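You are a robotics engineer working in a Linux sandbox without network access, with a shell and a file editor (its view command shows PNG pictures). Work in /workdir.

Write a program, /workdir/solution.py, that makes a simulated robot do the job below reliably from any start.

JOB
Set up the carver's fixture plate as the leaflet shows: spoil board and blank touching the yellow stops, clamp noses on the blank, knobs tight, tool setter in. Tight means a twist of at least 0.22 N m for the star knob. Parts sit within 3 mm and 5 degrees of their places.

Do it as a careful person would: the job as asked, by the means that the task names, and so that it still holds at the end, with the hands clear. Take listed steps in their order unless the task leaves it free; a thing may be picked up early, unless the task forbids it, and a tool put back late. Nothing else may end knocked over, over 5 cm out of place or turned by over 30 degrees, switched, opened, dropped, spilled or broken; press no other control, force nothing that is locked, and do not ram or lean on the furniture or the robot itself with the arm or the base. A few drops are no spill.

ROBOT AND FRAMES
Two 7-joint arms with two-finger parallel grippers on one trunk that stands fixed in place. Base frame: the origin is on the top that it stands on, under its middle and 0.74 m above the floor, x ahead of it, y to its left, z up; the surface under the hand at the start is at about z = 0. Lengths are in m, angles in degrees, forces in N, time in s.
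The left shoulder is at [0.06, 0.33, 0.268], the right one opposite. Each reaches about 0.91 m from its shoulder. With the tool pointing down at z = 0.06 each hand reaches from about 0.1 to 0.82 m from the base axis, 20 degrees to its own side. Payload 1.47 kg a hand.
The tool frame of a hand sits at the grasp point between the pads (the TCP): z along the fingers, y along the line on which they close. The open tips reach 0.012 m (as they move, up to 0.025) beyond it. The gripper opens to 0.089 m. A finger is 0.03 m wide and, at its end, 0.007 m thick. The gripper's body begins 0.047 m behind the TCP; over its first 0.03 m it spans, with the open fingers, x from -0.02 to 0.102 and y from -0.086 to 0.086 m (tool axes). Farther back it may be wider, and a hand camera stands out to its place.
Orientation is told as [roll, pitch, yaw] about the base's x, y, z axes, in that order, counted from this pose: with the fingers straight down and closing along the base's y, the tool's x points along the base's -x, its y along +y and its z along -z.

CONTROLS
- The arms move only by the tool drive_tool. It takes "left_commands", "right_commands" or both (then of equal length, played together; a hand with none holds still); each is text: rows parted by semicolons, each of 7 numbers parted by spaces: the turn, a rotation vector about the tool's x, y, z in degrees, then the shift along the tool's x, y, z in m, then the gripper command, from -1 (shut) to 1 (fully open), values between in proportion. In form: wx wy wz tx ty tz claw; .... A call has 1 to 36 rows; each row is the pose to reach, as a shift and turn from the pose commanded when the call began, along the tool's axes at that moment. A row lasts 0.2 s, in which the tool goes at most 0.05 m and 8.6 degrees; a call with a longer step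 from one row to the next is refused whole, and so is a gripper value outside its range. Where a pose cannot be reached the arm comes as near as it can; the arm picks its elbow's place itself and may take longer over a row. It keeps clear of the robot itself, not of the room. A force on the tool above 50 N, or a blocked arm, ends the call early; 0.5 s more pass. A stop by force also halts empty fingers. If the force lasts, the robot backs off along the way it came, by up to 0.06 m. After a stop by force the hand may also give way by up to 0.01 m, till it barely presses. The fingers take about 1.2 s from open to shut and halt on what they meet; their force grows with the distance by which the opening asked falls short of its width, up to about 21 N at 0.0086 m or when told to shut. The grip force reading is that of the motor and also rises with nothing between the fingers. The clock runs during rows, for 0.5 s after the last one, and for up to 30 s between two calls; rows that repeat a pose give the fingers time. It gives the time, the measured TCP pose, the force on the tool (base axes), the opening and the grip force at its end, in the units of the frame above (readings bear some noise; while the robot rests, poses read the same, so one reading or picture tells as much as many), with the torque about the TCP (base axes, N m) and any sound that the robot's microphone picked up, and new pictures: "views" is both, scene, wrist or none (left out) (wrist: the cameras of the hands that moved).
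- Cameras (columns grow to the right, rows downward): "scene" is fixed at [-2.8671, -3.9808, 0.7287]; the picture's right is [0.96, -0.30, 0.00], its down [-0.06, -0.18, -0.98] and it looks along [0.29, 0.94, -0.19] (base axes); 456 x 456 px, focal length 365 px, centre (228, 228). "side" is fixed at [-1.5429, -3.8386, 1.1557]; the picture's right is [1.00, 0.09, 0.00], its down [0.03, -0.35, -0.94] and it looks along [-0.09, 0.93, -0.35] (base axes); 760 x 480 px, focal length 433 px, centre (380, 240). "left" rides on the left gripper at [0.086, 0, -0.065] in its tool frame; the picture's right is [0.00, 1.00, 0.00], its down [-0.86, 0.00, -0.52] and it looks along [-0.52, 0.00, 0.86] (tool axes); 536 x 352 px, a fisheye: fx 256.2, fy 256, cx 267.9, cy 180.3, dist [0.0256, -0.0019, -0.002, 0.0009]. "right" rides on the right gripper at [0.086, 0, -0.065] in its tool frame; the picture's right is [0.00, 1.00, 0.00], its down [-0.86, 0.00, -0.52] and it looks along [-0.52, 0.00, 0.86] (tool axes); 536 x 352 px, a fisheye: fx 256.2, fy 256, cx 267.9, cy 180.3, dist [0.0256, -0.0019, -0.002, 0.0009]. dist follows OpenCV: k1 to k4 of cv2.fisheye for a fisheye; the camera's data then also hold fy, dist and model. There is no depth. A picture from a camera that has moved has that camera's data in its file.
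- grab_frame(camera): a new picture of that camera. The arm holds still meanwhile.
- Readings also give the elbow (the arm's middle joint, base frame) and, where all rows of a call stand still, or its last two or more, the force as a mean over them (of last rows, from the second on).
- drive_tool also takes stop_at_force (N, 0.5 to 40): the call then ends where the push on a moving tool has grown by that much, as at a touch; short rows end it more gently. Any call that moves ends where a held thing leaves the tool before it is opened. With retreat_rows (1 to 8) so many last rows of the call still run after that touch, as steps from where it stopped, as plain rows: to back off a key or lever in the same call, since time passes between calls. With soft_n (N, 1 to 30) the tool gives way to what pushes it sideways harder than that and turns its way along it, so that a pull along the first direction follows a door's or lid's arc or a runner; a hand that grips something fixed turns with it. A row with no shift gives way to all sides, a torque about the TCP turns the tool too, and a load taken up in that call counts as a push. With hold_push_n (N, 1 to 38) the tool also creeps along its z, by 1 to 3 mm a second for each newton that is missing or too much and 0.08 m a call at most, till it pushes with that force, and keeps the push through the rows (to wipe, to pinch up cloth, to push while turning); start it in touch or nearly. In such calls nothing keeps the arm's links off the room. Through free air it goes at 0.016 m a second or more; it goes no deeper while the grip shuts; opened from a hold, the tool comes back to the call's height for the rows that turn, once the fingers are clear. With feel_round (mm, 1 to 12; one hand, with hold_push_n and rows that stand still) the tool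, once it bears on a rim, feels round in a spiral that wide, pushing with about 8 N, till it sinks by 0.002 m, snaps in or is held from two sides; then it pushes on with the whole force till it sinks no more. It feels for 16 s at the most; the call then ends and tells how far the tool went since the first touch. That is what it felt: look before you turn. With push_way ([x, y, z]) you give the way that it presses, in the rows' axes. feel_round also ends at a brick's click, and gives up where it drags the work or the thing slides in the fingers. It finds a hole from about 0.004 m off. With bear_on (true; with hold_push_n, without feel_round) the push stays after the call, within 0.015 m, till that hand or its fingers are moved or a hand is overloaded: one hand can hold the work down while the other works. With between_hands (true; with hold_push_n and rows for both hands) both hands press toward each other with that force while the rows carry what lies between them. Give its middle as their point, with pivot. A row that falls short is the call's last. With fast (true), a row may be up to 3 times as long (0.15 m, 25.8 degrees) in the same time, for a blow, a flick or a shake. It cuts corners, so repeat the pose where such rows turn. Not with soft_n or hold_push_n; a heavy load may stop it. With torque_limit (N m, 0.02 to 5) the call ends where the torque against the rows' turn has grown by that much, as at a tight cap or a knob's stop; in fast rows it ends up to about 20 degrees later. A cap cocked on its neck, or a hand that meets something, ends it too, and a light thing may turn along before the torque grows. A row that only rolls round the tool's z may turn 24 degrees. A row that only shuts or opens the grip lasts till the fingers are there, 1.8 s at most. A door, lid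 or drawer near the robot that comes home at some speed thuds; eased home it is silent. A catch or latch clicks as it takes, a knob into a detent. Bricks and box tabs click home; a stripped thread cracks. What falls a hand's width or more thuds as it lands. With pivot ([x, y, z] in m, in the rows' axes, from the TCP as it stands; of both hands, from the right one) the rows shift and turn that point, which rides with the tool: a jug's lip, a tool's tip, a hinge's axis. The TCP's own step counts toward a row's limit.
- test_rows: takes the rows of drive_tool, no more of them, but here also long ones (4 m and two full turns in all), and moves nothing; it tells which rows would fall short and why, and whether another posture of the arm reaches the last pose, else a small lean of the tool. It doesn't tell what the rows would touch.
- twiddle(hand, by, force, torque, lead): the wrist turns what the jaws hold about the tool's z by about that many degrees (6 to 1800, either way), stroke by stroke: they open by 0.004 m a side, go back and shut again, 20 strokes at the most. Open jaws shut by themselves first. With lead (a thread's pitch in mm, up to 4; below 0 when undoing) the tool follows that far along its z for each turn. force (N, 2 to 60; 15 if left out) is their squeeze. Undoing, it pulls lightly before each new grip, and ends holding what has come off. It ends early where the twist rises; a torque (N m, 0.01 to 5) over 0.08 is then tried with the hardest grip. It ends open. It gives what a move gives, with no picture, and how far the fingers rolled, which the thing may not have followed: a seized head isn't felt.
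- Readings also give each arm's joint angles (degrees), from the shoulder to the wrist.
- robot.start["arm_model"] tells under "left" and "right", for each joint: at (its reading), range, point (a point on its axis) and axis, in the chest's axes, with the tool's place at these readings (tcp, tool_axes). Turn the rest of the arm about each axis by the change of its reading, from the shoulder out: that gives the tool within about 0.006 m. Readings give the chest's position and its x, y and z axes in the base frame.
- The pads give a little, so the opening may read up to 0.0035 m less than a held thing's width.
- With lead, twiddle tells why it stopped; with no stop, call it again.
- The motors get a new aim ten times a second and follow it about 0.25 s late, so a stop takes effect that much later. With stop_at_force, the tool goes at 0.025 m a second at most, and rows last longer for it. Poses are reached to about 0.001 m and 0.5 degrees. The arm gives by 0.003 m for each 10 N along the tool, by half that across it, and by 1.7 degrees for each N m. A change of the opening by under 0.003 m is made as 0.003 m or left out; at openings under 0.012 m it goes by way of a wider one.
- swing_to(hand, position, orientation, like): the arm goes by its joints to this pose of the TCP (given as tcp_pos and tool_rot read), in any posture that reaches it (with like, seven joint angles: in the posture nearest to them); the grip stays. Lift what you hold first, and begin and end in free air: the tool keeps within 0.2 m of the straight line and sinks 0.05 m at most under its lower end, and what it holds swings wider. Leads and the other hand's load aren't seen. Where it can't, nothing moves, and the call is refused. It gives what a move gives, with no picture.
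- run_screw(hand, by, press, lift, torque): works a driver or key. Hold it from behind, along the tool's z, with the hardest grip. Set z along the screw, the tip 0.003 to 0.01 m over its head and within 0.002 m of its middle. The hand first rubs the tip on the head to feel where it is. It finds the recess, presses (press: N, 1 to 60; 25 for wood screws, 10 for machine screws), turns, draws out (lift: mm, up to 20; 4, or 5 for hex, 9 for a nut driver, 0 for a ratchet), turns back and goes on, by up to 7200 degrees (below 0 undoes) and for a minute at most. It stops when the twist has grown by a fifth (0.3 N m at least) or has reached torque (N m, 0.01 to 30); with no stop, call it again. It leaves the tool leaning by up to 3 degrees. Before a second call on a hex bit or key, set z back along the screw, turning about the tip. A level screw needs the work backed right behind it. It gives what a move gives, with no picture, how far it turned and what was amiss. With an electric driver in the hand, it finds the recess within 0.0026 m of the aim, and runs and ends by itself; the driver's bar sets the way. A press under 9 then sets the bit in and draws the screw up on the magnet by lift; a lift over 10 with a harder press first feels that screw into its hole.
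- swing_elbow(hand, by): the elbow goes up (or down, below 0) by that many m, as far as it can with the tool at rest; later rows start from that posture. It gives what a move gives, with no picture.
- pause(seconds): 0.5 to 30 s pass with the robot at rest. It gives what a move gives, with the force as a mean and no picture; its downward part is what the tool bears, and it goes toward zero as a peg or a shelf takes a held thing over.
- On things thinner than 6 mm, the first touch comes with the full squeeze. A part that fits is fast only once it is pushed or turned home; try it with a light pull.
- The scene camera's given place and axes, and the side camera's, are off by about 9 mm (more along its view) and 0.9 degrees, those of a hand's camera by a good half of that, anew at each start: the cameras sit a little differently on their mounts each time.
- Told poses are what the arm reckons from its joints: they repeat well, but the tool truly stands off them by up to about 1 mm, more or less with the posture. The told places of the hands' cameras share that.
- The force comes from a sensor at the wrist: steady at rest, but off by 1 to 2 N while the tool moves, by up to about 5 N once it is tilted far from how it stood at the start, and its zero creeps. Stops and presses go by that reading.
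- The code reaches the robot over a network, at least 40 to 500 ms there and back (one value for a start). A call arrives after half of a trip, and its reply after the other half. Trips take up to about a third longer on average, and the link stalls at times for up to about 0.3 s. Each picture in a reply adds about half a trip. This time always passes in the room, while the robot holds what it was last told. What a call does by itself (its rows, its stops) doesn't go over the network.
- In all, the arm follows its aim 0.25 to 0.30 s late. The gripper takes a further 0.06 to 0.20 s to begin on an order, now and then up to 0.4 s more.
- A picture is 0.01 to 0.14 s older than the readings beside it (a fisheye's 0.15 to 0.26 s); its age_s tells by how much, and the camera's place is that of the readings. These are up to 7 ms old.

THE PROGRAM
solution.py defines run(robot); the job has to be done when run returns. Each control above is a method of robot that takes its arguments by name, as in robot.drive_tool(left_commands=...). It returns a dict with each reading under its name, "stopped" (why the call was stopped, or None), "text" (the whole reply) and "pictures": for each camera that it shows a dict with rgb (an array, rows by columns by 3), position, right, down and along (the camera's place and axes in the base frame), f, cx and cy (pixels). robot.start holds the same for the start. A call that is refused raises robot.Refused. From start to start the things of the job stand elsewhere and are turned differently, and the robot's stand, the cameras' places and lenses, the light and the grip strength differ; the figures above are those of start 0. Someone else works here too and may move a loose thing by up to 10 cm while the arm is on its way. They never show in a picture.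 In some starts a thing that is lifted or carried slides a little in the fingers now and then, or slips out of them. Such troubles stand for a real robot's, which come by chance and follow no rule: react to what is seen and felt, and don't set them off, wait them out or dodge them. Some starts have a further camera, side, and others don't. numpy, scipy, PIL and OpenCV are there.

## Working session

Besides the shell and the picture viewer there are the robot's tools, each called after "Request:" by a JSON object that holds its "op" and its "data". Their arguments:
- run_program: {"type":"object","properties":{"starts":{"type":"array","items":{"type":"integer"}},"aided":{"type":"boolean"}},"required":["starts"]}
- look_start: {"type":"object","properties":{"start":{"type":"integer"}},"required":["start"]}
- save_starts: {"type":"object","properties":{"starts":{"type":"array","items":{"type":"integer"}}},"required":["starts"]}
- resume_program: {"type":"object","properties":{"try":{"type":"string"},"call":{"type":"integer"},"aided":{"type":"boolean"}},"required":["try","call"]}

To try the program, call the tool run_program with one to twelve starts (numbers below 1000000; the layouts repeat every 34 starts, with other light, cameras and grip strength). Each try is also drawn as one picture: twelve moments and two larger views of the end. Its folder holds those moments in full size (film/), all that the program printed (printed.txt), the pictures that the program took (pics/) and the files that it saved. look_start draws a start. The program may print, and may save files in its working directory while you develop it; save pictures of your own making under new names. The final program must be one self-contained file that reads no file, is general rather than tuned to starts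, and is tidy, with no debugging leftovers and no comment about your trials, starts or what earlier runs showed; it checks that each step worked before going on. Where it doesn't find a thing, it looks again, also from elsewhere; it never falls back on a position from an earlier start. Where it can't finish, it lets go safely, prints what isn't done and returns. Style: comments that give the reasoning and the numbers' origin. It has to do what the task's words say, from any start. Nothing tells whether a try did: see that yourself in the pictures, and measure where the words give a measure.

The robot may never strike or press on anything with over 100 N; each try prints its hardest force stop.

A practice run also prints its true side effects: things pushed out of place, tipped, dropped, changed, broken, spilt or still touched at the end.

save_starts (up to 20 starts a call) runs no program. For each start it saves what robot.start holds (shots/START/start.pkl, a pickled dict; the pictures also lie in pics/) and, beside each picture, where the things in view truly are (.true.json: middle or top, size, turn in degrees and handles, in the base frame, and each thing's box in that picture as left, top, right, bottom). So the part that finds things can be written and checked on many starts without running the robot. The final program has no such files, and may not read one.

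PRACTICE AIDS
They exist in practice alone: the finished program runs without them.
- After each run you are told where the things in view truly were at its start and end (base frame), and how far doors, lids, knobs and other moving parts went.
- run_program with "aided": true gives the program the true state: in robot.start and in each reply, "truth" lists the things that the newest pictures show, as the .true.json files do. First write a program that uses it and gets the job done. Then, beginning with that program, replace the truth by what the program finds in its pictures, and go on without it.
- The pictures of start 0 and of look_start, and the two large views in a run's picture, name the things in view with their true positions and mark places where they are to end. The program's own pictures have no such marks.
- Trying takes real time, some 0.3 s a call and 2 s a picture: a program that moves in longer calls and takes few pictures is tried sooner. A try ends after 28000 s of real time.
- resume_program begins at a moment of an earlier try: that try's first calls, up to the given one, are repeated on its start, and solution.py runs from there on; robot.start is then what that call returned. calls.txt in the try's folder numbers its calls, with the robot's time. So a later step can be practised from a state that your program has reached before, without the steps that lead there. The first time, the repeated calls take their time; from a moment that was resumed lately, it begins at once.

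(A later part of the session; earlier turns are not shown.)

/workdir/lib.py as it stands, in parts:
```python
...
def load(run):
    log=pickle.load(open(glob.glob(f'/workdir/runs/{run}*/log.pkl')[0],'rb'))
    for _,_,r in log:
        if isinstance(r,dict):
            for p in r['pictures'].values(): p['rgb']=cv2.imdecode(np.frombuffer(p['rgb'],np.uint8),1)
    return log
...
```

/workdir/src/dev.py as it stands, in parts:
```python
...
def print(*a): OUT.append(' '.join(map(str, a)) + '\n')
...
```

```bash
cd /workdir; cat runs/010_start4/dev.txt | cut -c1-220 | head -170
```

```text
[53] grip yellow stop right tilt 0 open 0.016 at [ 0.477 -0.004  0.018] fit [-0.625  0.162 -0.   ] 0.5221 0.66658235 q [37, 26, 1, 114, 0, 39, -77]
[57] in hand [ 0.23  -0.141 -0.506] -0.1333 px 0.3976 0.4308 0.675533
[57] plate [-0.19   0.041  0.027]
[59] insert [0. 0. 0.] [ 0.209  0.108 -0.124] [ 0.  -0.1  0.3]
[65]    check yellow stop seen 0.28 col 0.40 misfit 0.07 off 2.2 turned 0.9
[67]    check yellow stop seen 0.28 col 0.58 misfit 0.14 off 2.1 turned 6.5
[75] grip yellow stop right tilt 0 open 0.0156 at [0.587 0.095 0.017] fit [0.287 0.156 0.002] 0.4508 0.7385309 q [37, 54, 3, 67, -2, 59, -26]
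[79] in hand [ 0.64 -0.22 -0.85] 1.01 px 0.5984 0.4822 0.68607366
[79] plate [ 0.077 -0.054 -0.04 ]
[81] insert [0. 0. 0.] [ 0.426  0.215 -0.136] [-0.2 -0.2  0.3]
[87]    check yellow stop seen 0.28 col 0.59 misfit 0.17 off 1.7 turned 9.1
[95] grip yellow stop right tilt 0 open 0.016 at [0.548 0.063 0.017] fit [-0.499  0.222  0.001] 0.4637 0.69446564 q [33, 42, 8, 88, -6, 50, -71]
[99] in hand [ 0.419 -0.238 -0.491] 0.5923 px 0.499 0.4602 0.6753873
[99] plate [-0.037  0.254 -0.066]
[101] insert [0. 0. 0.] [ 0.477 -0.088 -0.219] [ 0.  -0.5  0.6]
[107]    check yellow stop seen 0.28 col 0.50 misfit 0.18 off 2.1 turned 2.9
[109]    check yellow stop seen 0.28 col 0.62 misfit 0.11 off 1.9 turned 6.1
[117] grip spoil board right tilt 15 open 0.0559 at [0.116 0.136 0.004] fit [1.39 0.07 0.12] 0.097 0.9989549 q [75, 15, 7, 141, -40, 14, 69]
[121] in hand [-1.02  0.11 -0.01] 0.1964 px 1.31 0.1499 0.9989479
[121] plate [-0.24   0.015  0.052]
[123] board [-0.02  0.86 -0.32]
[129] push [1. 0. 0.] True -1.84 [-1.3 -0.4  0.2] [0.1, -0.1, -180.0]
[134] push [0. 1. 0.] True -2.04 [-0.1 -2.1  0. ] [0.1, -0.1, 90.0]
[139] push [1. 0. 0.] True -2.04 [-1.1 -1.1 -0.5] [0.1, -0.4, 179.9]
[143]    check yellow stop seen 0.29 col 0.68 misfit 0.16 off 1.0 turned 6.0
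[143]    check spoil board seen 0.99 col 0.96 misfit 0.04 off 1.1 turned 0.2
[151] grip blank right tilt 1 open 0.0559 at [0.348 0.172 0.009] fit [1.01 0.1  0.19] 0.3377 0.9908155 q [62, 39, 0, 97, 0, 44, -34]
[155] in hand [-0.283  0.055 -0.065] 0.0771 px 0.5107 0.1691 0.9916364
[155] plate [-0.123 -0.018 -0.043]
[157] board [ 0.74  0.2  -0.01]
[163] push [1. 0. 0.] True -1.94 [-0.6 -0.6 -0.6] [0.0, 0.0, -179.6]
[168] push [0. 1. 0.] True -2.14 [ 0.4 -1.7 -0.1] [0.0, -0.2, -90.2]
[173] push [1. 0. 0.] True -1.94 [-0.7  0.  -0.3] [-0.3, 0.1, -179.8]
[177]    check yellow stop seen 0.28 col 0.70 misfit 0.24 off 0.8 turned 5.7
[177]    check blank seen 1.00 col 0.96 misfit 0.11 off 1.5 turned 0.1
[185] grip red heel post right tilt 0 open 0.0217 at [ 0.472 -0.059  0.02 ] fit [0.062 0.055 0.081] 0.04 0.9095449 q [38, 21, -4, 123, 3, 36, 34]
[189] in hand [-0.534 -0.09   0.396] -0.208 px 0.2793 0.0604 0.9782625
[189] plate [ 0.055 -0.284  0.008]
[191] insert [0. 0. 0.] [-0.219  0.026  0.159] [-0.3 -0.7  0.8]
[195]    check yellow stop seen 0.34 col 0.73 misfit 0.04 off 2.1 turned 3.9
[195]    check blank seen 0.59 col 0.96 misfit 0.31 off 7.1 turned 0.5
[197]    check blank seen 1.00 col 0.96 misfit 0.15 off 1.7 turned 0.0
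[197]    check red heel post seen 0.45 col 0.86 misfit 0.04 off 0.9 turned 3.4
[205] grip red heel post right tilt 0 open 0.0217 at [0.249 0.139 0.02 ] fit [0.093 0.122 0.1  ] 0.0555 0.90591 q [67, 22, 1, 121, -1, 37, -26]
[209] in hand [-0.162 -0.034  0.383] 0.75 px 0.175 0.0367 0.9305449
[209] plate [-0.032  0.15  -0.014]
[211] insert [0. 0. 0.] [0.392 0.567 0.056] [ 0.  -0.3 -0.1]
[215]    check yellow stop seen 0.30 col 0.76 misfit 0.17 off 1.4 turned 5.3
[215]    check blank seen 0.96 col 0.94 misfit 0.12 off 1.1 turned 0.1
[215]    check red heel post seen 0.37 col 0.81 misfit 0.05 off 1.2 turned 3.6
[224] grip red heel post left tilt 0 open 0.022 at [0.654 0.13  0.021] fit [0.357 0.046 0.13 ] 0.1401 0.89143866 q [18, 43, 1, 87, -1, 51, 86]
[229] in hand [ 0.51 -0.06  1.11] 3.85 px 1.56 0.0294 0.930592
[231] in hand [-0.226 -0.025  0.271] 0.1776 px 0.0655 0.0245 0.9177032
[231] plate [ 0.264 -0.306 -0.043]
[233] insert [0. 0. 0.] [0.689 0.375 0.186] [1.2 0.6 0.1]
[237]    check blank seen 0.73 col 0.90 misfit 0.08 off 1.2 turned 0.3
[237]    check red heel post seen 0.45 col 0.84 misfit 0.08 off 0.9 turned 0.9
[237]    check red heel post seen 0.40 col 0.81 misfit 0.01 off 1.1 turned 2.2
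[243] grip strap clamp left tilt 0 open 0.0239 at [ 0.307 -0.302  0.005] fit [-0.94  0.08  0.14] 0.0589 0.9763437 q [67, 56, 6, 66, -6, 58, 101]
[247] in hand [ 1.44  0.07 -0.47] -1.07 px 1.76 0.0599 0.9625219
[249] in hand [-0.2    0.009  0.071] 0.1759 px 0.2412 0.1092 0.9686546
[249] plate [ 0.124 -0.315 -0.009]
[251] insert [0. 0. 0.] [ 0.265 -0.261  0.651] [0.4 0.8 0.1]
[255]    check yellow stop seen 0.27 col 0.63 misfit 0.17 off 2.1 turned 3.2
[255]    check yellow stop seen 0.26 col 0.93 misfit 0.08 off 1.9 turned 2.2
[255]    check yellow stop seen 0.25 col 0.76 misfit 0.18 off 2.0 turned 1.8
[255]    check blank seen 0.74 col 0.97 misfit 0.53 off 3.1 turned 0.0
[257]    check blank seen 0.87 col 0.98 misfit 0.18 off 0.9 turned 0.1
[257]    check red heel post seen 0.45 col 0.88 misfit 0.01 off 0.3 turned 0.4
[257]    check strap clamp seen 0.64 col 0.89 misfit 0.15 off 0.7 turned 0.5
[267] grip strap clamp right tilt 0 open 0.0239 at [ 0.436 -0.309  0.006] fit [1.24 0.18 0.08] 0.0644 0.93461096 q [11, 8, -8, 147, 2, 26, 35]
[271] in hand [ 0.093 -0.021  0.253] 0.75 px 0.5904 0.0291 0.96643686
[271] plate [-0.237  0.224  0.009]
[273] insert [0. 0. 0.] [0.252 0.238 0.261] [ 0.2 -0.1  0.7]
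[277]    check blank seen 0.65 col 0.99 misfit 0.22 off 6.6 turned 0.3
[279]    check blank seen 0.83 col 0.97 misfit 0.15 off 1.8 turned 0.1
[279]    check strap clamp seen 0.90 col 0.93 misfit 0.07 off 0.6 turned 0.0
[279]    check strap clamp seen 0.82 col 0.84 misfit 0.14 off 1.6 turned 0.4
[286] grip strap clamp right tilt 0 open 0.0239 at [ 0.374 -0.427  0.005] fit [-0.204  0.189  0.103] 0.0292 0.95215034 q [2, -1, -19, 159, -1, 22, 62]
[290] in hand [ 0.327 -0.09  -0.519] 0.5312 px 0.3654 0.0175 0.9553432
[290] plate [ 0.125 -0.009 -0.05 ]
[292] insert [0. 0. 0.] [0.207 0.486 0.124] [-0.1 -0.5  0.2]
[296]    check yellow stop seen 0.26 col 0.66 misfit 0.18 off 1.8 turned 10.7
[296]    check blank seen 0.90 col 0.96 misfit 0.17 off 1.3 turned 0.1
[296]    check strap clamp seen 0.86 col 0.90 misfit 0.11 off 1.2 turned 0.3
[296]    check strap clamp seen 0.88 col 0.91 misfit 0.15 off 1.8 turned 0.0
[305] grip star knob right tilt 0 open 0.0319 at [ 0.188 -0.247  0.012] fit [0.246 0.015 0.043] 0.3974 0.82806754 q [121, -32, -67, 170, 125, -37, -81]
[308] REFUSED swing_to it found no way there; nothing moved
star knob: swing_to was refused: it found no way there; nothing moved.
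[309] REFUSED swing_to it found no way there; nothing moved
star knob: swing_to was refused: it found no way there; nothing moved.
[310] REFUSED swing_to it found no way there; nothing moved
star knob: swing_to was refused: it found no way there; nothing moved.
[311] REFUSED swing_to it found no way there; nothing moved
star knob: swing_to was refused: it found no way there; nothing moved.
[312] REFUSED swing_to it found no way there; nothing moved
star knob: swing_to was refused: it found no way there; nothing moved.
[313] REFUSED swing_to it found no way there; nothing moved
star knob: swing_to was refused: it found no way there; nothing moved.
[314] REFUSED swing_to it found no way there; nothing moved
star knob: swing_to was refused: it found no way there; nothing moved.
[315] REFUSED swing_to it found no way there; nothing moved
star knob: swing_to was refused: it found no way there; nothing moved.
[316] REFUSED swing_to it found no way there; nothing moved
star knob: swing_to was refused: it found no way there; nothing moved.
[317] REFUSED swing_to it found no way there; nothing moved
star knob: swing_to was refused: it found no way there; nothing moved.
[318] REFUSED swing_to it found no way there; nothing moved
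star knob: swing_to was refused: it found no way there; nothing moved.
[319] REFUSED swing_to it found no way there; nothing moved
star knob: swing_to was refused: it found no way there; nothing moved.
[320] REFUSED swing_to it found no way there; nothing moved
star knob: swing_to was refused: it found no way there; nothing moved.
[321] REFUSED swing_to it found no way there; nothing moved
star knob: swing_to was refused: it found no way there; nothing moved.
Giving up: the star knob could not be put in its place.
[322] REFUSED swing_to it found no way there; nothing moved
While standing down: swing_to was refused: it found no way there; nothing moved.
[323] REFUSED swing_to it found no way there; nothing moved
While standing down: swing_to was refused: it found no way there; nothing moved.
[325] REFUSED swing_to it found no way there; nothing moved
While standing down: swing_to was refused: it found no way there; nothing moved.
Not done: star knob, star knob, star knob, tool setter.
calls 326 cpu 32
```

```bash
cd /workdir; cat runs/010_start13/dev.txt | cut -c1-220 | head -70; cat cl.py
```

```text
Looking elsewhere: the right arm was stopped on its way: stopped (right hand): the force on the tool passed its limit at 52 N (the readings are from after the stop); the commanded pose is now the measured one.
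[42] swing off by 39.5 deg
Looking elsewhere: the right arm was stopped on its way: stopped (right hand): the force on the tool passed its limit at 54 N (the readings are from after the stop); the commanded pose is now the measured one.
[54] grip yellow stop right tilt 0 open 0.0159 at [0.224 0.083 0.017] fit [-0.163  0.189  0.001] 0.5083 0.7172306 q [61, 14, 7, 134, -4, 32, -66]
[58] in hand [ 0.677 -0.045 -0.178] 1.61 px 0.5791 0.6155 0.6945865
[58] plate [ 0.86 -0.31 -0.01]
[60] insert [0. 0. 0.] [-0.298  0.45  -0.294] [-0.1 -0.3  0.3]
[66]    check yellow stop seen 0.29 col 0.35 misfit 0.10 off 2.7 turned 2.5
[68]    check yellow stop seen 0.29 col 0.66 misfit 0.19 off 1.5 turned 0.1
[76] grip yellow stop right tilt 0 open 0.0159 at [0.155 0.096 0.018] fit [-0.469  0.074 -0.006] 0.4716 0.6477843 q [58, 14, 19, 135, -8, 32, 78]
[80] in hand [-1.8   0.05  1.74] -1.59 px 0.4944 0.3922 0.69360375
[80] plate [ 0.375 -0.374 -0.007]
[82] insert [0. 0. 0.] [-0.086 -0.206 -0.41 ] [-0.2 -0.3  0.5]
[90]    check yellow stop seen 0.29 col 0.72 misfit 0.20 off 1.1 turned 5.1
[98] grip yellow stop right tilt 30 open 0.0159 at [0.427 0.029 0.026] fit [-0.96  0.03  0.  ] 0.5195 0.80804396 q [52, 21, 2, 125, -53, 37, -64]
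[103] in hand [0.26 0.23 0.71] -0.71 px 1.63 0.3046 0.90699065
[105] in hand [-0.482  0.033 -0.422] -1.14 px 0.78 0.3085 0.8852657
[107] lay by -2.54 [ 0.42  -0.523  0.123]
[119] grip yellow stop right tilt 2 open 0.0155 at [ 0.42  -0.522  0.015] fit [-2.51  0.04 -0.06] 0.2357 0.9478325 q [-33, 8, 5, 144, 0, 26, 100]
[123] in hand [-0.241  0.255  0.133] 1.05 px 0.6086 0.3008 0.8753461
[123] plate [-0.56 -1.42 -0.24]
[125] insert [0. 0. 0.] [ 0.54 -0.31  9.81] [ 0.2 -0.3  0.4]
[127] insert [1.2 0.  0. ] [1.34 0.09 9.91] [-0.2 -0.1  0.4]
[129] insert [0.6  1.04 0.  ] [-0.06  1.59  7.71] [-0.6 -0.1 -0.1]
[131] insert [-0.6   1.04  0.  ] [-0.66  1.59 -2.99] [-0.1 -0.1  1.1]
[135]    check yellow stop seen 0.46 col 0.54 misfit 0.34 off 5.3 turned 1.0
[141]    check yellow stop seen 0.28 col 0.64 misfit 0.20 off 1.8 turned 1.7
[145]    check yellow stop seen 0.28 col 0.62 misfit 0.19 off 1.8 turned 5.7
[148] REFUSED swing_to it found no way there; nothing moved
spoil board: swing_to was refused: it found no way there; nothing moved.
[151] REFUSED swing_to it found no way there; nothing moved
spoil board: swing_to was refused: it found no way there; nothing moved.
[154] REFUSED swing_to it found no way there; nothing moved
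spoil board: swing_to was refused: it found no way there; nothing moved.
[157] REFUSED swing_to it found no way there; nothing moved
spoil board: swing_to was refused: it found no way there; nothing moved.
[160] REFUSED swing_to it found no way there; nothing moved
spoil board: swing_to was refused: it found no way there; nothing moved.
[163] REFUSED swing_to it found no way there; nothing moved
spoil board: swing_to was refused: it found no way there; nothing moved.
[166] REFUSED swing_to it found no way there; nothing moved
spoil board: swing_to was refused: it found no way there; nothing moved.
[169] REFUSED swing_to it found no way there; nothing moved
spoil board: swing_to was refused: it found no way there; nothing moved.
[172] REFUSED swing_to it found no way there; nothing moved
spoil board: swing_to was refused: it found no way there; nothing moved.
[175] REFUSED swing_to it found no way there; nothing moved
spoil board: swing_to was refused: it found no way there; nothing moved.
[178] REFUSED swing_to it found no way there; nothing moved
spoil board: swing_to was refused: it found no way there; nothing moved.
[181] REFUSED swing_to it found no way there; nothing moved
spoil board: swing_to was refused: it found no way there; nothing moved.
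[184] REFUSED swing_to it found no way there; nothing moved
spoil board: swing_to was refused: it found no way there; nothing moved.
[187] REFUSED swing_to it found no way there; nothing moved
spoil board: swing_to was refused: it found no way there; nothing moved.
Giving up: the spoil board could not be put in its place.
Not done: spoil board, blank, red heel post, red heel post, red heel post, strap clamp, strap clamp, strap clamp, star knob, star knob, star knob, tool setter.
calls 193 cpu 31
# compact call list: python3 cl.py run from to
import sys,glob,pickle,numpy as np
log=pickle.load(open(glob.glob(f'/workdir/runs/{sys.argv[1]}*/log.pkl')[0],'rb'))
a,b=int(sys.argv[2]),int(sys.argv[3])
for i in range(a,min(b+1,len(log))):
    n,kw,r=log[i]
    if not isinstance(r,dict): print(i,n,'REFUSED',r[:150]);continue
    h=kw.get('hand') or kw.get('camera') or ('left' if 'left_commands' in kw else 'right')
    rows=kw.get(h+'_commands','').count(';')+1
    o={k:(np.round(v,2).tolist() if not isinstance(v,str) else v) for k,v in kw.items() if k not in('hand','left_commands','right_commands','position','orientation','like') and v!='none'}
    print(i,n[:5],h[0],rows,o or '',f"t{r['time_s']:.0f}",np.round(np.array(r[h+'_tcp_pos'])*1000,1).tolist(),r[h+'_tool_rot'],'F',r[h+'_force'],'o',round(r[h+'_opening']*1000,1),'g',r[h+'_gripper_force'],(r['stopped'] or '')[:90],r.get('sound',''), *([r[h+'_joint angles']] if len(sys.argv)>4 else []))
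```

```bash
cd /workdir; python3 cl.py 010_start13 1 48 j | cut -c1-260; python3 - <<'E'
import pickle,numpy as np
for run,idx in (('010_start13',[147,148]),('010_start4',[307,308,309,322,325])):
    log=pickle.load(open(f'runs/{run}/log.pkl','rb'))
    for i in idx:
        n,kw,r=log[i]
        if isinstance(r,dict): print(run,i,n,r['right_joint angles'],r['left_joint angles'],r['right_tcp_pos'])
        else: print(run,i,n,kw['hand'],np.round(kw['like']).tolist(),np.round(kw['position'],3),np.round(kw['orientation']))
E
```

```text
1 swing l 1  t1 [384.5, 73.2, 381.3] [-0.1, -0.1, -0.1] F [-0.1, 0.0, 0.0] o 88.8 g 0.0   [39.8, -11.8, -1.2, 104.3, -0.2, 87.3, -141.5]
2 swing l 1  t5 [294.7, 231.8, 593.0] [3.5, -9.1, 145.6] F [-0.5, -0.1, 0.1] o 88.8 g 0.0   [-5.7, -8.2, 20.8, 56.4, 4.9, 141.0, -15.9]
3 swing l 1  t6 [257.1, 330.3, 641.4] [0.1, 14.9, -179.9] F [0.3, 0.0, -0.5] o 88.8 g 0.1   [-0.1, -29.9, -0.1, 69.9, 0.2, 125.1, 0.0]
4 swing r 1  t8 [322.2, -103.9, 158.1] [0.0, 0.2, -3.1] F [0.0, 0.1, 0.4] o 88.8 g 0.0   [43.8, -18.5, -3.1, 147.9, -1.1, 50.7, -135.2]
5 drive r 2 {'views': 'wrist'} t9 [322.4, -104.2, 158.3] [0.2, 0.1, -3.1] F [0.1, -0.3, 0.5] o 88.8 g 0.0   [43.9, -18.7, -3.2, 148.1, -1.1, 50.6, -135.3]
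6 swing r 1  t12 [322.6, -104.0, 157.9] [-0.1, 0.1, -93.3] F [-0.2, -0.1, 0.5] o 88.8 g 0.0   [42.8, -18.5, -2.1, 148.0, -0.7, 50.6, -45.4]
7 drive r 2 {'views': 'wrist'} t13 [322.6, -104.0, 157.9] [-0.1, 0.1, -93.2] F [-0.2, -0.1, 0.2] o 88.8 g 0.0   [42.8, -18.5, -2.1, 147.9, -0.7, 50.6, -45.5]
8 swing r 1  t16 [322.6, -104.3, 157.6] [0.0, 0.0, 176.8] F [0.0, -0.1, 0.0] o 88.8 g 0.1   [41.5, -18.5, -0.8, 148.0, -0.3, 50.5, 44.1]
9 drive r 2 {'views': 'wrist'} t17 [322.7, -104.3, 157.6] [0.0, 0.0, 176.9] F [-0.1, -0.2, 0.1] o 88.8 g 0.1   [41.5, -18.5, -0.9, 148.0, -0.3, 50.5, 44.0]
10 swing r 1  t20 [322.3, -104.3, 157.4] [0.0, 0.1, 86.7] F [0.1, 0.1, 0.0] o 88.8 g 0.0   [40.4, -18.5, 0.3, 148.0, 0.0, 50.5, 134.0]
11 drive r 2 {'views': 'wrist'} t21 [322.3, -104.3, 157.4] [0.0, 0.1, 86.8] F [0.0, 0.0, 0.0] o 88.8 g 0.1   [40.4, -18.5, 0.3, 148.0, 0.0, 50.5, 133.9]
12 swing r 1  t25 [257.2, -329.8, 641.6] [-0.1, 14.9, -179.9] F [0.2, -0.3, -0.1] o 88.8 g 0.1   [0.1, -29.9, -0.1, 69.9, 0.1, 125.1, 0.0]
13 swing l 1  t27 [377.0, 252.4, 568.6] [-12.2, -1.4, 158.9] F [0.0, -0.2, 0.0] o 88.8 g 0.0   [-0.2, -10.5, 19.0, 68.5, -10.4, 121.9, -8.2]
14 swing l 1  t30 [323.6, -102.1, 157.9] [0.1, 0.1, -11.8] F [0.0, 0.1, -0.5] o 88.8 g 0.0   [66.4, 11.5, -8.2, 114.9, 2.0, 53.9, -134.7]
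15 drive l 2 {'views': 'wrist'} t32 [323.9, -102.2, 158.3] [0.1, 0.1, -11.7] F [-0.1, -0.1, -0.4] o 88.8 g 0.0   [66.3, 11.4, -8.2, 114.9, 2.0, 53.9, -134.6]
16 swing l 1  t34 [323.8, -102.0, 157.7] [-0.1, 0.0, 78.5] F [-0.2, 0.2, 0.0] o 88.8 g 0.0   [66.8, 11.3, -8.6, 115.2, 2.1, 53.5, -44.4]
17 drive l 2 {'views': 'wrist'} t36 [324.0, -101.9, 157.9] [-0.1, 0.1, 78.4] F [-0.1, 0.2, -0.1] o 88.8 g 0.0   [66.8, 11.3, -8.7, 115.2, 2.1, 53.5, -44.5]
18 swing l 1  t38 [324.0, -101.8, 157.7] [-0.1, -0.1, 168.6] F [-0.1, 0.0, -0.2] o 88.8 g 0.0   [71.9, 11.7, -14.1, 115.0, 3.4, 53.9, 44.7]
19 drive l 2 {'views': 'wrist'} t40 [323.9, -101.8, 157.7] [-0.1, -0.1, 168.5] F [-0.4, 0.0, 0.0] o 88.8 g 0.0   [71.9, 11.7, -14.1, 115.0, 3.4, 53.9, 44.6]
20 swing l 1  t42 [324.0, -101.7, 158.0] [-0.1, -0.2, -101.5] F [-0.3, 0.0, 0.5] o 88.8 g 0.2   [67.5, 11.3, -9.5, 115.2, 2.6, 53.6, 135.1]
21 drive l 2 {'views': 'wrist'} t44 [324.0, -101.7, 157.9] [-0.1, -0.2, -101.6] F [-0.2, 0.1, 0.2] o 88.8 g 0.0   [67.5, 11.3, -9.5, 115.2, 2.6, 53.6, 135.0]
22 swing l 1  t47 [542.6, 300.8, 217.8] [-0.1, -0.3, -120.0] F [-0.5, -0.2, 0.2] o 88.8 g 0.0   [11.0, 3.4, -7.8, 114.7, 0.8, 62.1, 62.8]
23 drive l 2 {'views': 'wrist'} t48 [542.4, 300.7, 217.5] [-0.1, -0.2, -120.0] F [-0.2, 0.1, 0.2] o 88.8 g 0.1   [11.1, 3.4, -7.8, 114.8, 0.7, 62.1, 62.9]
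24 swing l 1  t50 [307.5, 202.8, 318.4] [-19.2, -16.5, -146.4] F [-0.4, -0.5, 0.3] o 88.8 g 0.1   [6.4, -18.2, 15.1, 118.4, 5.9, 104.4, 50.8]
25 swing l 1  t52 [243.2, 270.1, 217.3] [0.2, -0.1, -150.0] F [0.1, -0.1, -0.1] o 88.8 g 0.0   [-0.5, -64.0, 13.9, 162.4, 12.8, 81.1, 33.7]
26 drive l 2 {'views': 'wrist'} t54 [243.1, 269.8, 217.4] [0.1, -0.1, -150.0] F [0.2, -0.1, -0.2] o 88.8 g 0.1   [-0.4, -63.9, 13.9, 162.4, 12.8, 81.1, 33.8]
27 swing l 1  t56 [268.8, 275.8, 274.0] [-0.6, 2.8, -161.7] F [-0.1, 0.0, -0.2] o 88.8 g 0.0   [-1.5, -58.5, 11.9, 152.0, 8.5, 83.7, 22.6]
28 swing l 1  t60 [278.1, -64.4, 182.7] [-7.0, 9.2, -153.6] F [0.0, 0.3, 0.1] o 88.8 g 0.0   [32.8, 5.5, 33.4, 118.2, -13.0, 65.3, 99.5]
29 swing l 1  t62 [193.6, -59.9, 217.8] [-0.1, 0.2, -150.0] F [0.1, 0.0, -0.2] o 88.8 g 0.2   [65.8, -10.1, 5.1, 129.5, 0.9, 60.7, 100.5]
30 drive l 2 {'views': 'wrist'} t63 [193.6, -59.9, 217.8] [-0.1, 0.2, -150.0] F [0.1, 0.1, -0.1] o 88.8 g 0.1   [65.8, -10.1, 5.1, 129.5, 0.9, 60.7, 100.5]
31 swing l 1  t69 [447.4, -145.0, 216.9] [-0.1, 0.1, 30.3] F [0.1, 0.1, -0.2] o 88.8 g 0.0   [52.0, 28.8, -1.7, 79.8, 1.0, 71.3, -99.5]
32 drive l 2 {'views': 'wrist'} t70 [447.2, -145.2, 218.0] [-0.1, 0.1, 29.8] F [-0.3, 0.2, 0.0] o 88.8 g 0.1   [51.9, 28.8, -1.6, 79.7, 0.9, 71.5, -99.9]
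33 swing l 1  t73 [498.3, 121.6, 524.5] [-5.7, 5.3, 104.5] F [0.0, -0.1, -0.3] o 88.8 g 0.0   [26.6, 8.3, -1.7, 58.0, 0.7, 105.9, -50.1]
34 swing l 1  t75 [256.2, 329.9, 692.2] [-0.1, 15.3, 180.0] F [0.2, 0.7, -0.3] o 88.8 g 0.0   [1.5, -12.0, -0.4, 35.8, -0.8, 140.9, 0.4]
35 swing l 1  t76 [257.3, 329.9, 640.9] [-0.1, 15.0, -179.9] F [0.0, 0.3, -0.1] o 88.8 g 0.0   [1.5, -30.1, -0.3, 70.2, -0.8, 124.9, 0.8]
36 swing r 1  t79 [584.9, -432.7, 217.0] [-0.1, 0.1, 180.0] F [-0.3, -0.2, 0.3] o 88.8 g 0.1   [-9.9, 12.8, -1.3, 102.9, 0.4, 64.2, -11.4]
37 drive r 2 {'views': 'wrist'} t80 [584.8, -432.7, 217.5] [-0.1, 0.0, 180.0] F [-0.4, -0.2, 0.1] o 88.8 g 0.0   [-9.9, 12.8, -1.3, 102.7, 0.4, 64.4, -11.4]
38 swing r 1  t83 [211.6, -505.7, 217.7] [0.2, 0.1, 119.9] F [0.2, -0.4, 0.1] o 88.8 g 0.1   [-48.6, -50.8, -0.4, 158.4, -0.5, 72.4, 11.5]
39 drive r 2 {'views': 'wrist'} t84 [212.1, -505.9, 218.0] [0.3, 0.0, 120.0] F [0.0, -0.4, 0.0] o 88.8 g 0.1   [-48.5, -50.6, -0.3, 158.2, -0.5, 72.5, 11.5]
40 swing r 1  t88 [609.0, -174.3, 294.4] [0.2, 0.3, 120.3] F [0.0, -0.4, 0.3] o 88.8 g 0.0   [14.4, 18.8, 1.9, 81.9, -0.9, 79.4, 76.1]
41 swing r 1  t89 [583.4, 110.2, 246.6] [-4.9, 0.0, 118.9] F [-3.1, -2.4, 17.9] o 81.0 g 0.1 stopped (right hand): the force on the tool passed its limit at 52 N (the readings are fro  [39.9, 43.1, 0.9, 53.1, -1.6, 79.0, 101.9]
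42 swing r 1  t91 [477.2, 177.0, 261.4] [-6.5, -2.7, 118.1] F [2.0, 2.6, 8.1] o 78.1 g 0.0 stopped (right hand): the force on the tool passed its limit at 54 N (the readings are fro  [49.0, 32.1, 2.4, 69.3, -1.4, 71.6, 113.4]
43 swing r 1  t96 [71.8, -103.1, 267.6] [0.1, 0.0, -0.1] F [0.0, -0.3, 0.0] o 75.9 g 0.0   [85.9, -52.3, 0.8, 150.9, 0.6, 81.3, -93.6]
44 swing r 1  t98 [71.4, -102.8, 157.8] [0.0, 0.0, -0.1] F [-0.3, -0.1, 0.1] o 75.9 g 0.0   [85.8, -48.9, 1.3, 167.5, 1.1, 61.5, -93.8]
45 drive r 2 {'views': 'wrist'} t99 [71.7, -102.8, 157.5] [0.1, 0.0, -0.1] F [-0.1, -0.3, 0.4] o 88.8 g 0.1   [85.8, -49.0, 1.3, 167.6, 1.1, 61.4, -93.8]
46 drive r 2  t103 [71.7, -102.7, 157.5] [0.1, 0.0, -0.1] F [-0.1, -0.3, 0.2] o 32.6 g 0.0   [85.8, -49.0, 1.3, 167.6, 1.1, 61.4, -93.8]
47 swing r 1  t104 [91.0, -72.8, 277.2] [0.1, -1.1, -9.3] F [-0.1, -0.2, -0.1] o 32.6 g 0.2   [81.4, -44.6, 2.0, 145.6, 0.3, 78.9, -87.9]
48 swing r 1  t106 [224.3, 81.1, 130.6] [0.0, -0.1, -52.8] F [0.0, -0.4, -0.3] o 32.6 g 0.0   [61.5, 2.7, 6.8, 131.1, -0.5, 46.3, -58.5]
010_start13 147 swing_to [0.6, -30.3, -0.2, 70.4, -0.2, 124.6, 0.3] [4.6, -9.6, 10.4, 47.3, -32.8, 113.9, 12.2] [0.2573, -0.3304, 0.641]
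010_start13 148 swing_to left [23.0, -15.0, 18.0, 102.0, -100.0, 35.0, 64.0] [0.514 0.002 0.691] [-108.   52.   70.]
010_start4 307 drive_tool [110.5, -51.9, -46.6, 162.4, 140.8, -64.7, -91.1] [0.0, -29.8, -0.1, 69.8, 0.2, 125.2, -0.1] [0.1884, -0.2475, 0.139]
010_start4 308 swing_to right [107.0, -34.0, -56.0, 151.0, 60.0, -8.0, -73.0] [0.404 0.004 0.241] [ -23.   51. -140.]
010_start4 309 swing_to right [92.0, -24.0, -21.0, 145.0, 70.0, -8.0, -52.0] [0.316 0.098 0.33 ] [ -34.   52. -152.]
010_start4 322 swing_to right [92.0, -24.0, -21.0, 145.0, 70.0, -8.0, -52.0] [0.316 0.098 0.33 ] [ -34.   52. -152.]
010_start4 325 swing_to right [55.0, -41.0, -23.0, 116.0, 70.0, 30.0, -46.0] [ 0.437 -0.122  0.712] [-104.   54.  143.]
```

View /workdir/runs/010_start13/film.png

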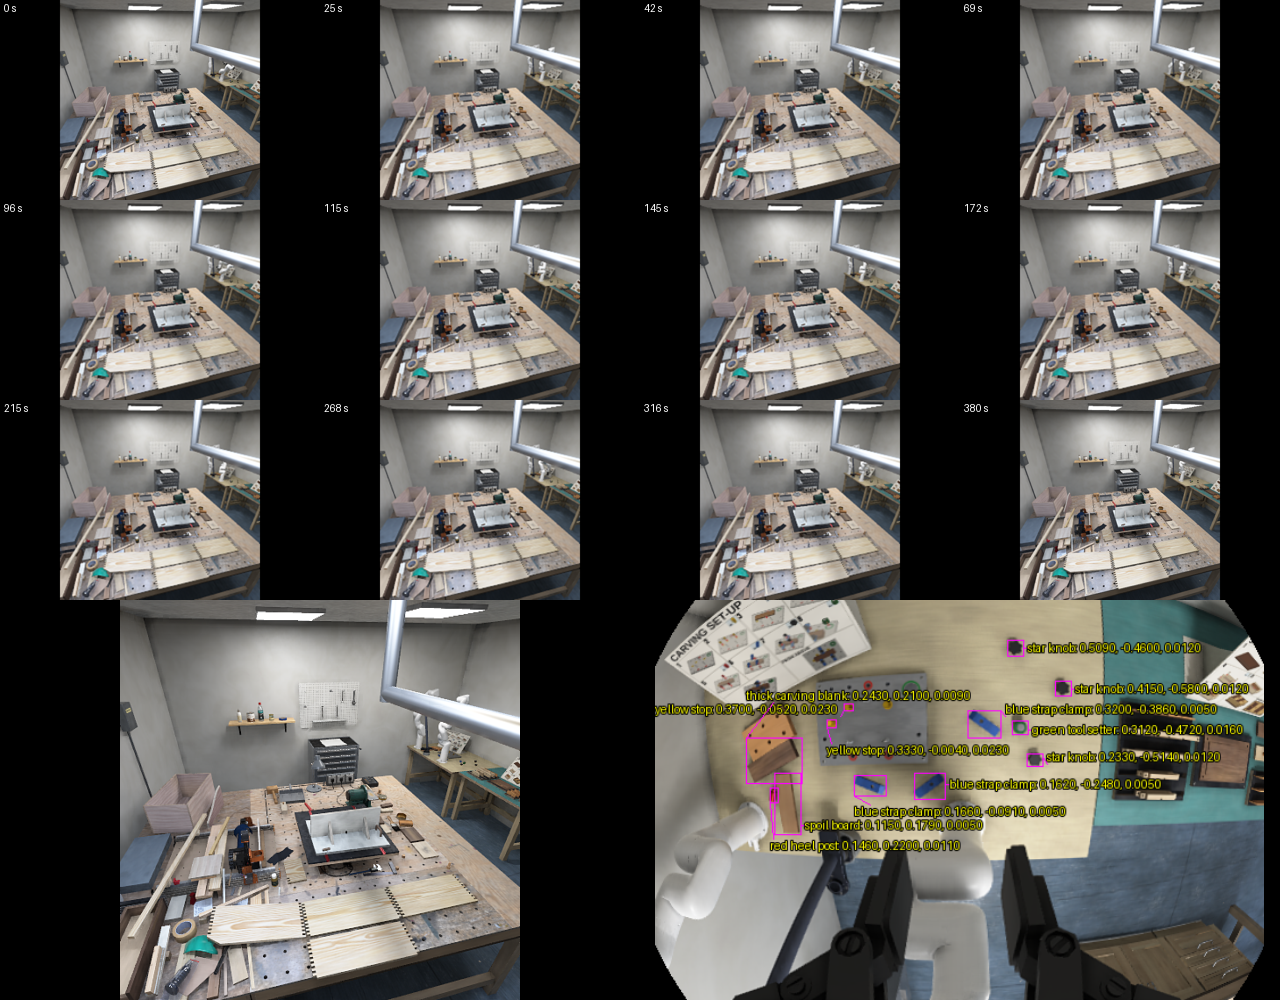

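```bash
cd /workdir; cat lib.py
```

```text
import glob,pickle,time,sys
exec(compile('\n'.join(open(f).read() for f in sorted(glob.glob('/workdir/src/[a-z]_*.py'))),'/tmp/all.py','exec'))
open('/tmp/all.py','w').write('\n'.join(open(f).read() for f in sorted(glob.glob('/workdir/src/[a-z]_*.py'))))
np.set_printoptions(precision=4,suppress=True,linewidth=170)
def load(run):
    log=pickle.load(open(glob.glob(f'/workdir/runs/{run}*/log.pkl')[0],'rb'))
    for _,_,r in log:
        if isinstance(r,dict):
            for p in r['pictures'].values(): p['rgb']=cv2.imdecode(np.frombuffer(p['rgb'],np.uint8),1)
    return log
class Fake:
    """kinematic stand-in: moves as told, no pictures"""
    class Refused(Exception):pass
    def __init__(s,start): s.start=start
NAMES={'yellow stop':STOP,'red heel post':POST,'blue strap clamp':CLAMP,'spoil board':SPOIL,'thick carving blank':BLANK,'green tool setter':SETTER,'star knob':KNOB,'drilled post block':BLOCK}
def bench_of(log):
    """Bench calibrated from a log's first pictures; returns it and the index after calibration"""
    b=Bench(Fake(log[0][2]));b.overviews=[a.view() for a in b.arms];b.plate=find_plate(b.overviews)
    pics=[(i,next(iter(r['pictures']))) for i,(n,kw,r) in enumerate(log) if i and isinstance(r,dict) and r['pictures']]
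    while b.plate is None:
        b.overviews.append(view_at(b,log,pics.pop(0)[0]));b.plate=find_plate(b.overviews[-1:])
    b.measure_room();b.rms=[]
    for k in range(2):
        vs=[view_at(b,log,pics.pop(0)[0]) for _ in range(4)];a=b.arm
        a.mount,a.plate,e=calibrate(vs,b.plate);b.set_plate(a.plate);b.rms.append(e)
        for v in b.overviews+vs:
            if v.side==a.side:v.set_mount(a.mount)
        b.overviews+=vs
    b.measure_room()
    return b,[i for i,_ in pics]
def view_at(b,log,i):
    r=log[i][2];a=[a for a in b.arms if a.side in r['pictures']][0]
    for x in b.arms:x.read(r)
    b.arm=a;a.picture=a.view
    if a.plate is not None:b.set_plate(a.plate)
    return b.look()
def truth_of(log,upto=None):
    T={}
    for _,_,r in log[:upto]:
        if isinstance(r,dict):
            for t in r.get('truth',[]):T[t['name'],tuple(t['centre'])]=t
    return list(T.values())
def draw(v,parts,sc=2,dim=True):
    im=v.rgb[...,::-1].copy()
    if dim: im[~v.clear]=im[~v.clear]//2
    im=cv2.resize(im,None,fx=sc,fy=sc,interpolation=cv2.INTER_CUBIC)
    for p in parts:
        _,uv,_=v.outline(p.shape,p.T)
        for u in uv[::2]:cv2.circle(im,tuple(np.round((u+.5)*sc-.5).astype(int)),0,(255,0,255),-1)
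    return np.ascontiguousarray(im[::-1,::-1])
def sheet(path,ims,cols):
    h=max(i.shape[0] for i in ims);w=max(i.shape[1] for i in ims)
    ims=[np.pad(i,((0,h-i.shape[0]),(0,w-i.shape[1]),(0,0))) for i in ims]
    while len(ims)%cols: ims.append(ims[0]*0)
    cv2.imwrite(path,np.vstack([np.hstack(ims[i:i+cols]) for i in range(0,len(ims),cols)]))
def compare(p,T):
    c=[t for t in T if NAMES.get(t['name']) is p.shape]
    if not c:return f'{p.shape.name:14s} {p.middle} no truth'
    t=min(c,key=lambda t:norm(p.middle-t['centre']))
    per={CLAMP:360,KNOB:60,SPOIL:180,BLANK:180,BLOCK:180}.get(p.shape)
    dy=((np.degrees(np.arctan2(p.T[1,0],p.T[0,0]))-t['yaw']-90*(p.shape is CLAMP)+per/2)%per-per/2) if per else 0
    return f"{p.shape.name:14s} {p.middle[:2].round(3)} err {np.round((p.middle-t['centre'])*1000,1)} dyaw {dy:.1f} lean {p.lean:.0f}/{t['tilt']} misfit {p.misfit:.2f} range {p.range:.2f} n{len(p.views)}"
def crop(v,shape,T,size=300,label='',mask=False):
    c=v.project(apply(T,shape.middle));r=max(np.abs(v.project(apply(T,shape.corners))-c).max()*1.25,14);sc=size/2/r
    M=np.array([[-sc,0,size/2+sc*c[0]],[0,-sc,size/2+sc*c[1]]])
    src=v.rgb[...,::-1] if not mask else cv2.cvtColor((v.mask(shape)*255).astype(np.uint8),cv2.COLOR_GRAY2BGR)
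    im=cv2.warpAffine(np.ascontiguousarray(src),M,(size,size),flags=cv2.INTER_CUBIC)
    if not mask: im=np.clip(im*(200/max(np.percentile(im,90),60)),0,255).astype(np.uint8)
    _,uv,n=v.outline(shape,T)
    if len(uv):
        o,f=v.edges(shape,uv,n,3)
        for u in uv:cv2.circle(im,tuple(np.round(M@[*u,1]).astype(int)),1,(255,0,255),-1)
        for u in (uv+n*o[:,None])[f]:cv2.circle(im,tuple(np.round(M@[*u,1]).astype(int)),1,(0,255,0),-1)
    cv2.putText(im,label,(2,12),0,.42,(0,0,0),3);cv2.putText(im,label,(2,12),0,.42,(255,255,255),1)
    return im
def dev(*a):print(*a)
def true_bench(s):
    import cam
    d=cam.start(s);b=Bench(Fake(d));T=cam.truth(s)
    b.overviews=[a.view() for a in b.arms];b.plate=find_plate(b.overviews)
    if b.plate is None:b.plate=shift([.3326,{9:.098,19:.1}[s],.018])
    b.plate=shift([.3326 if b.plate[0,3]>.31 else .28,round(b.plate[1,3],1),.018])
    b.measure_room();b.room.left=b.plate[1,3]+.6
    for t in T:
        if t['name']=='leaflet':b.room.leaflet=shift([*t['centre'][:2],0])@turn(Z,t['yaw']+90)@shift([-.0965,0,0])
    if not any(t['name']=='drilled post block' for t in T):T.append(dict(name='drilled post block',centre=[b.plate[0,3]+.12,b.plate[1,3]+.273,.01],yaw=90,tilt=0))
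    for t in T:
        sh=NAMES.get(t['name'])
        if sh is None:continue
        p=Part.__new__(Part);p.shape=sh;p.held=p.place=None;p.misfit=0;p.views=[]
        p.T=sh.resting(turn(Z,t['yaw']+90*(sh is CLAMP))@turn(Y,t['tilt']),t['centre'],0);b.parts.append(p)
    for a in b.arms:a.q=REST
    return b
```

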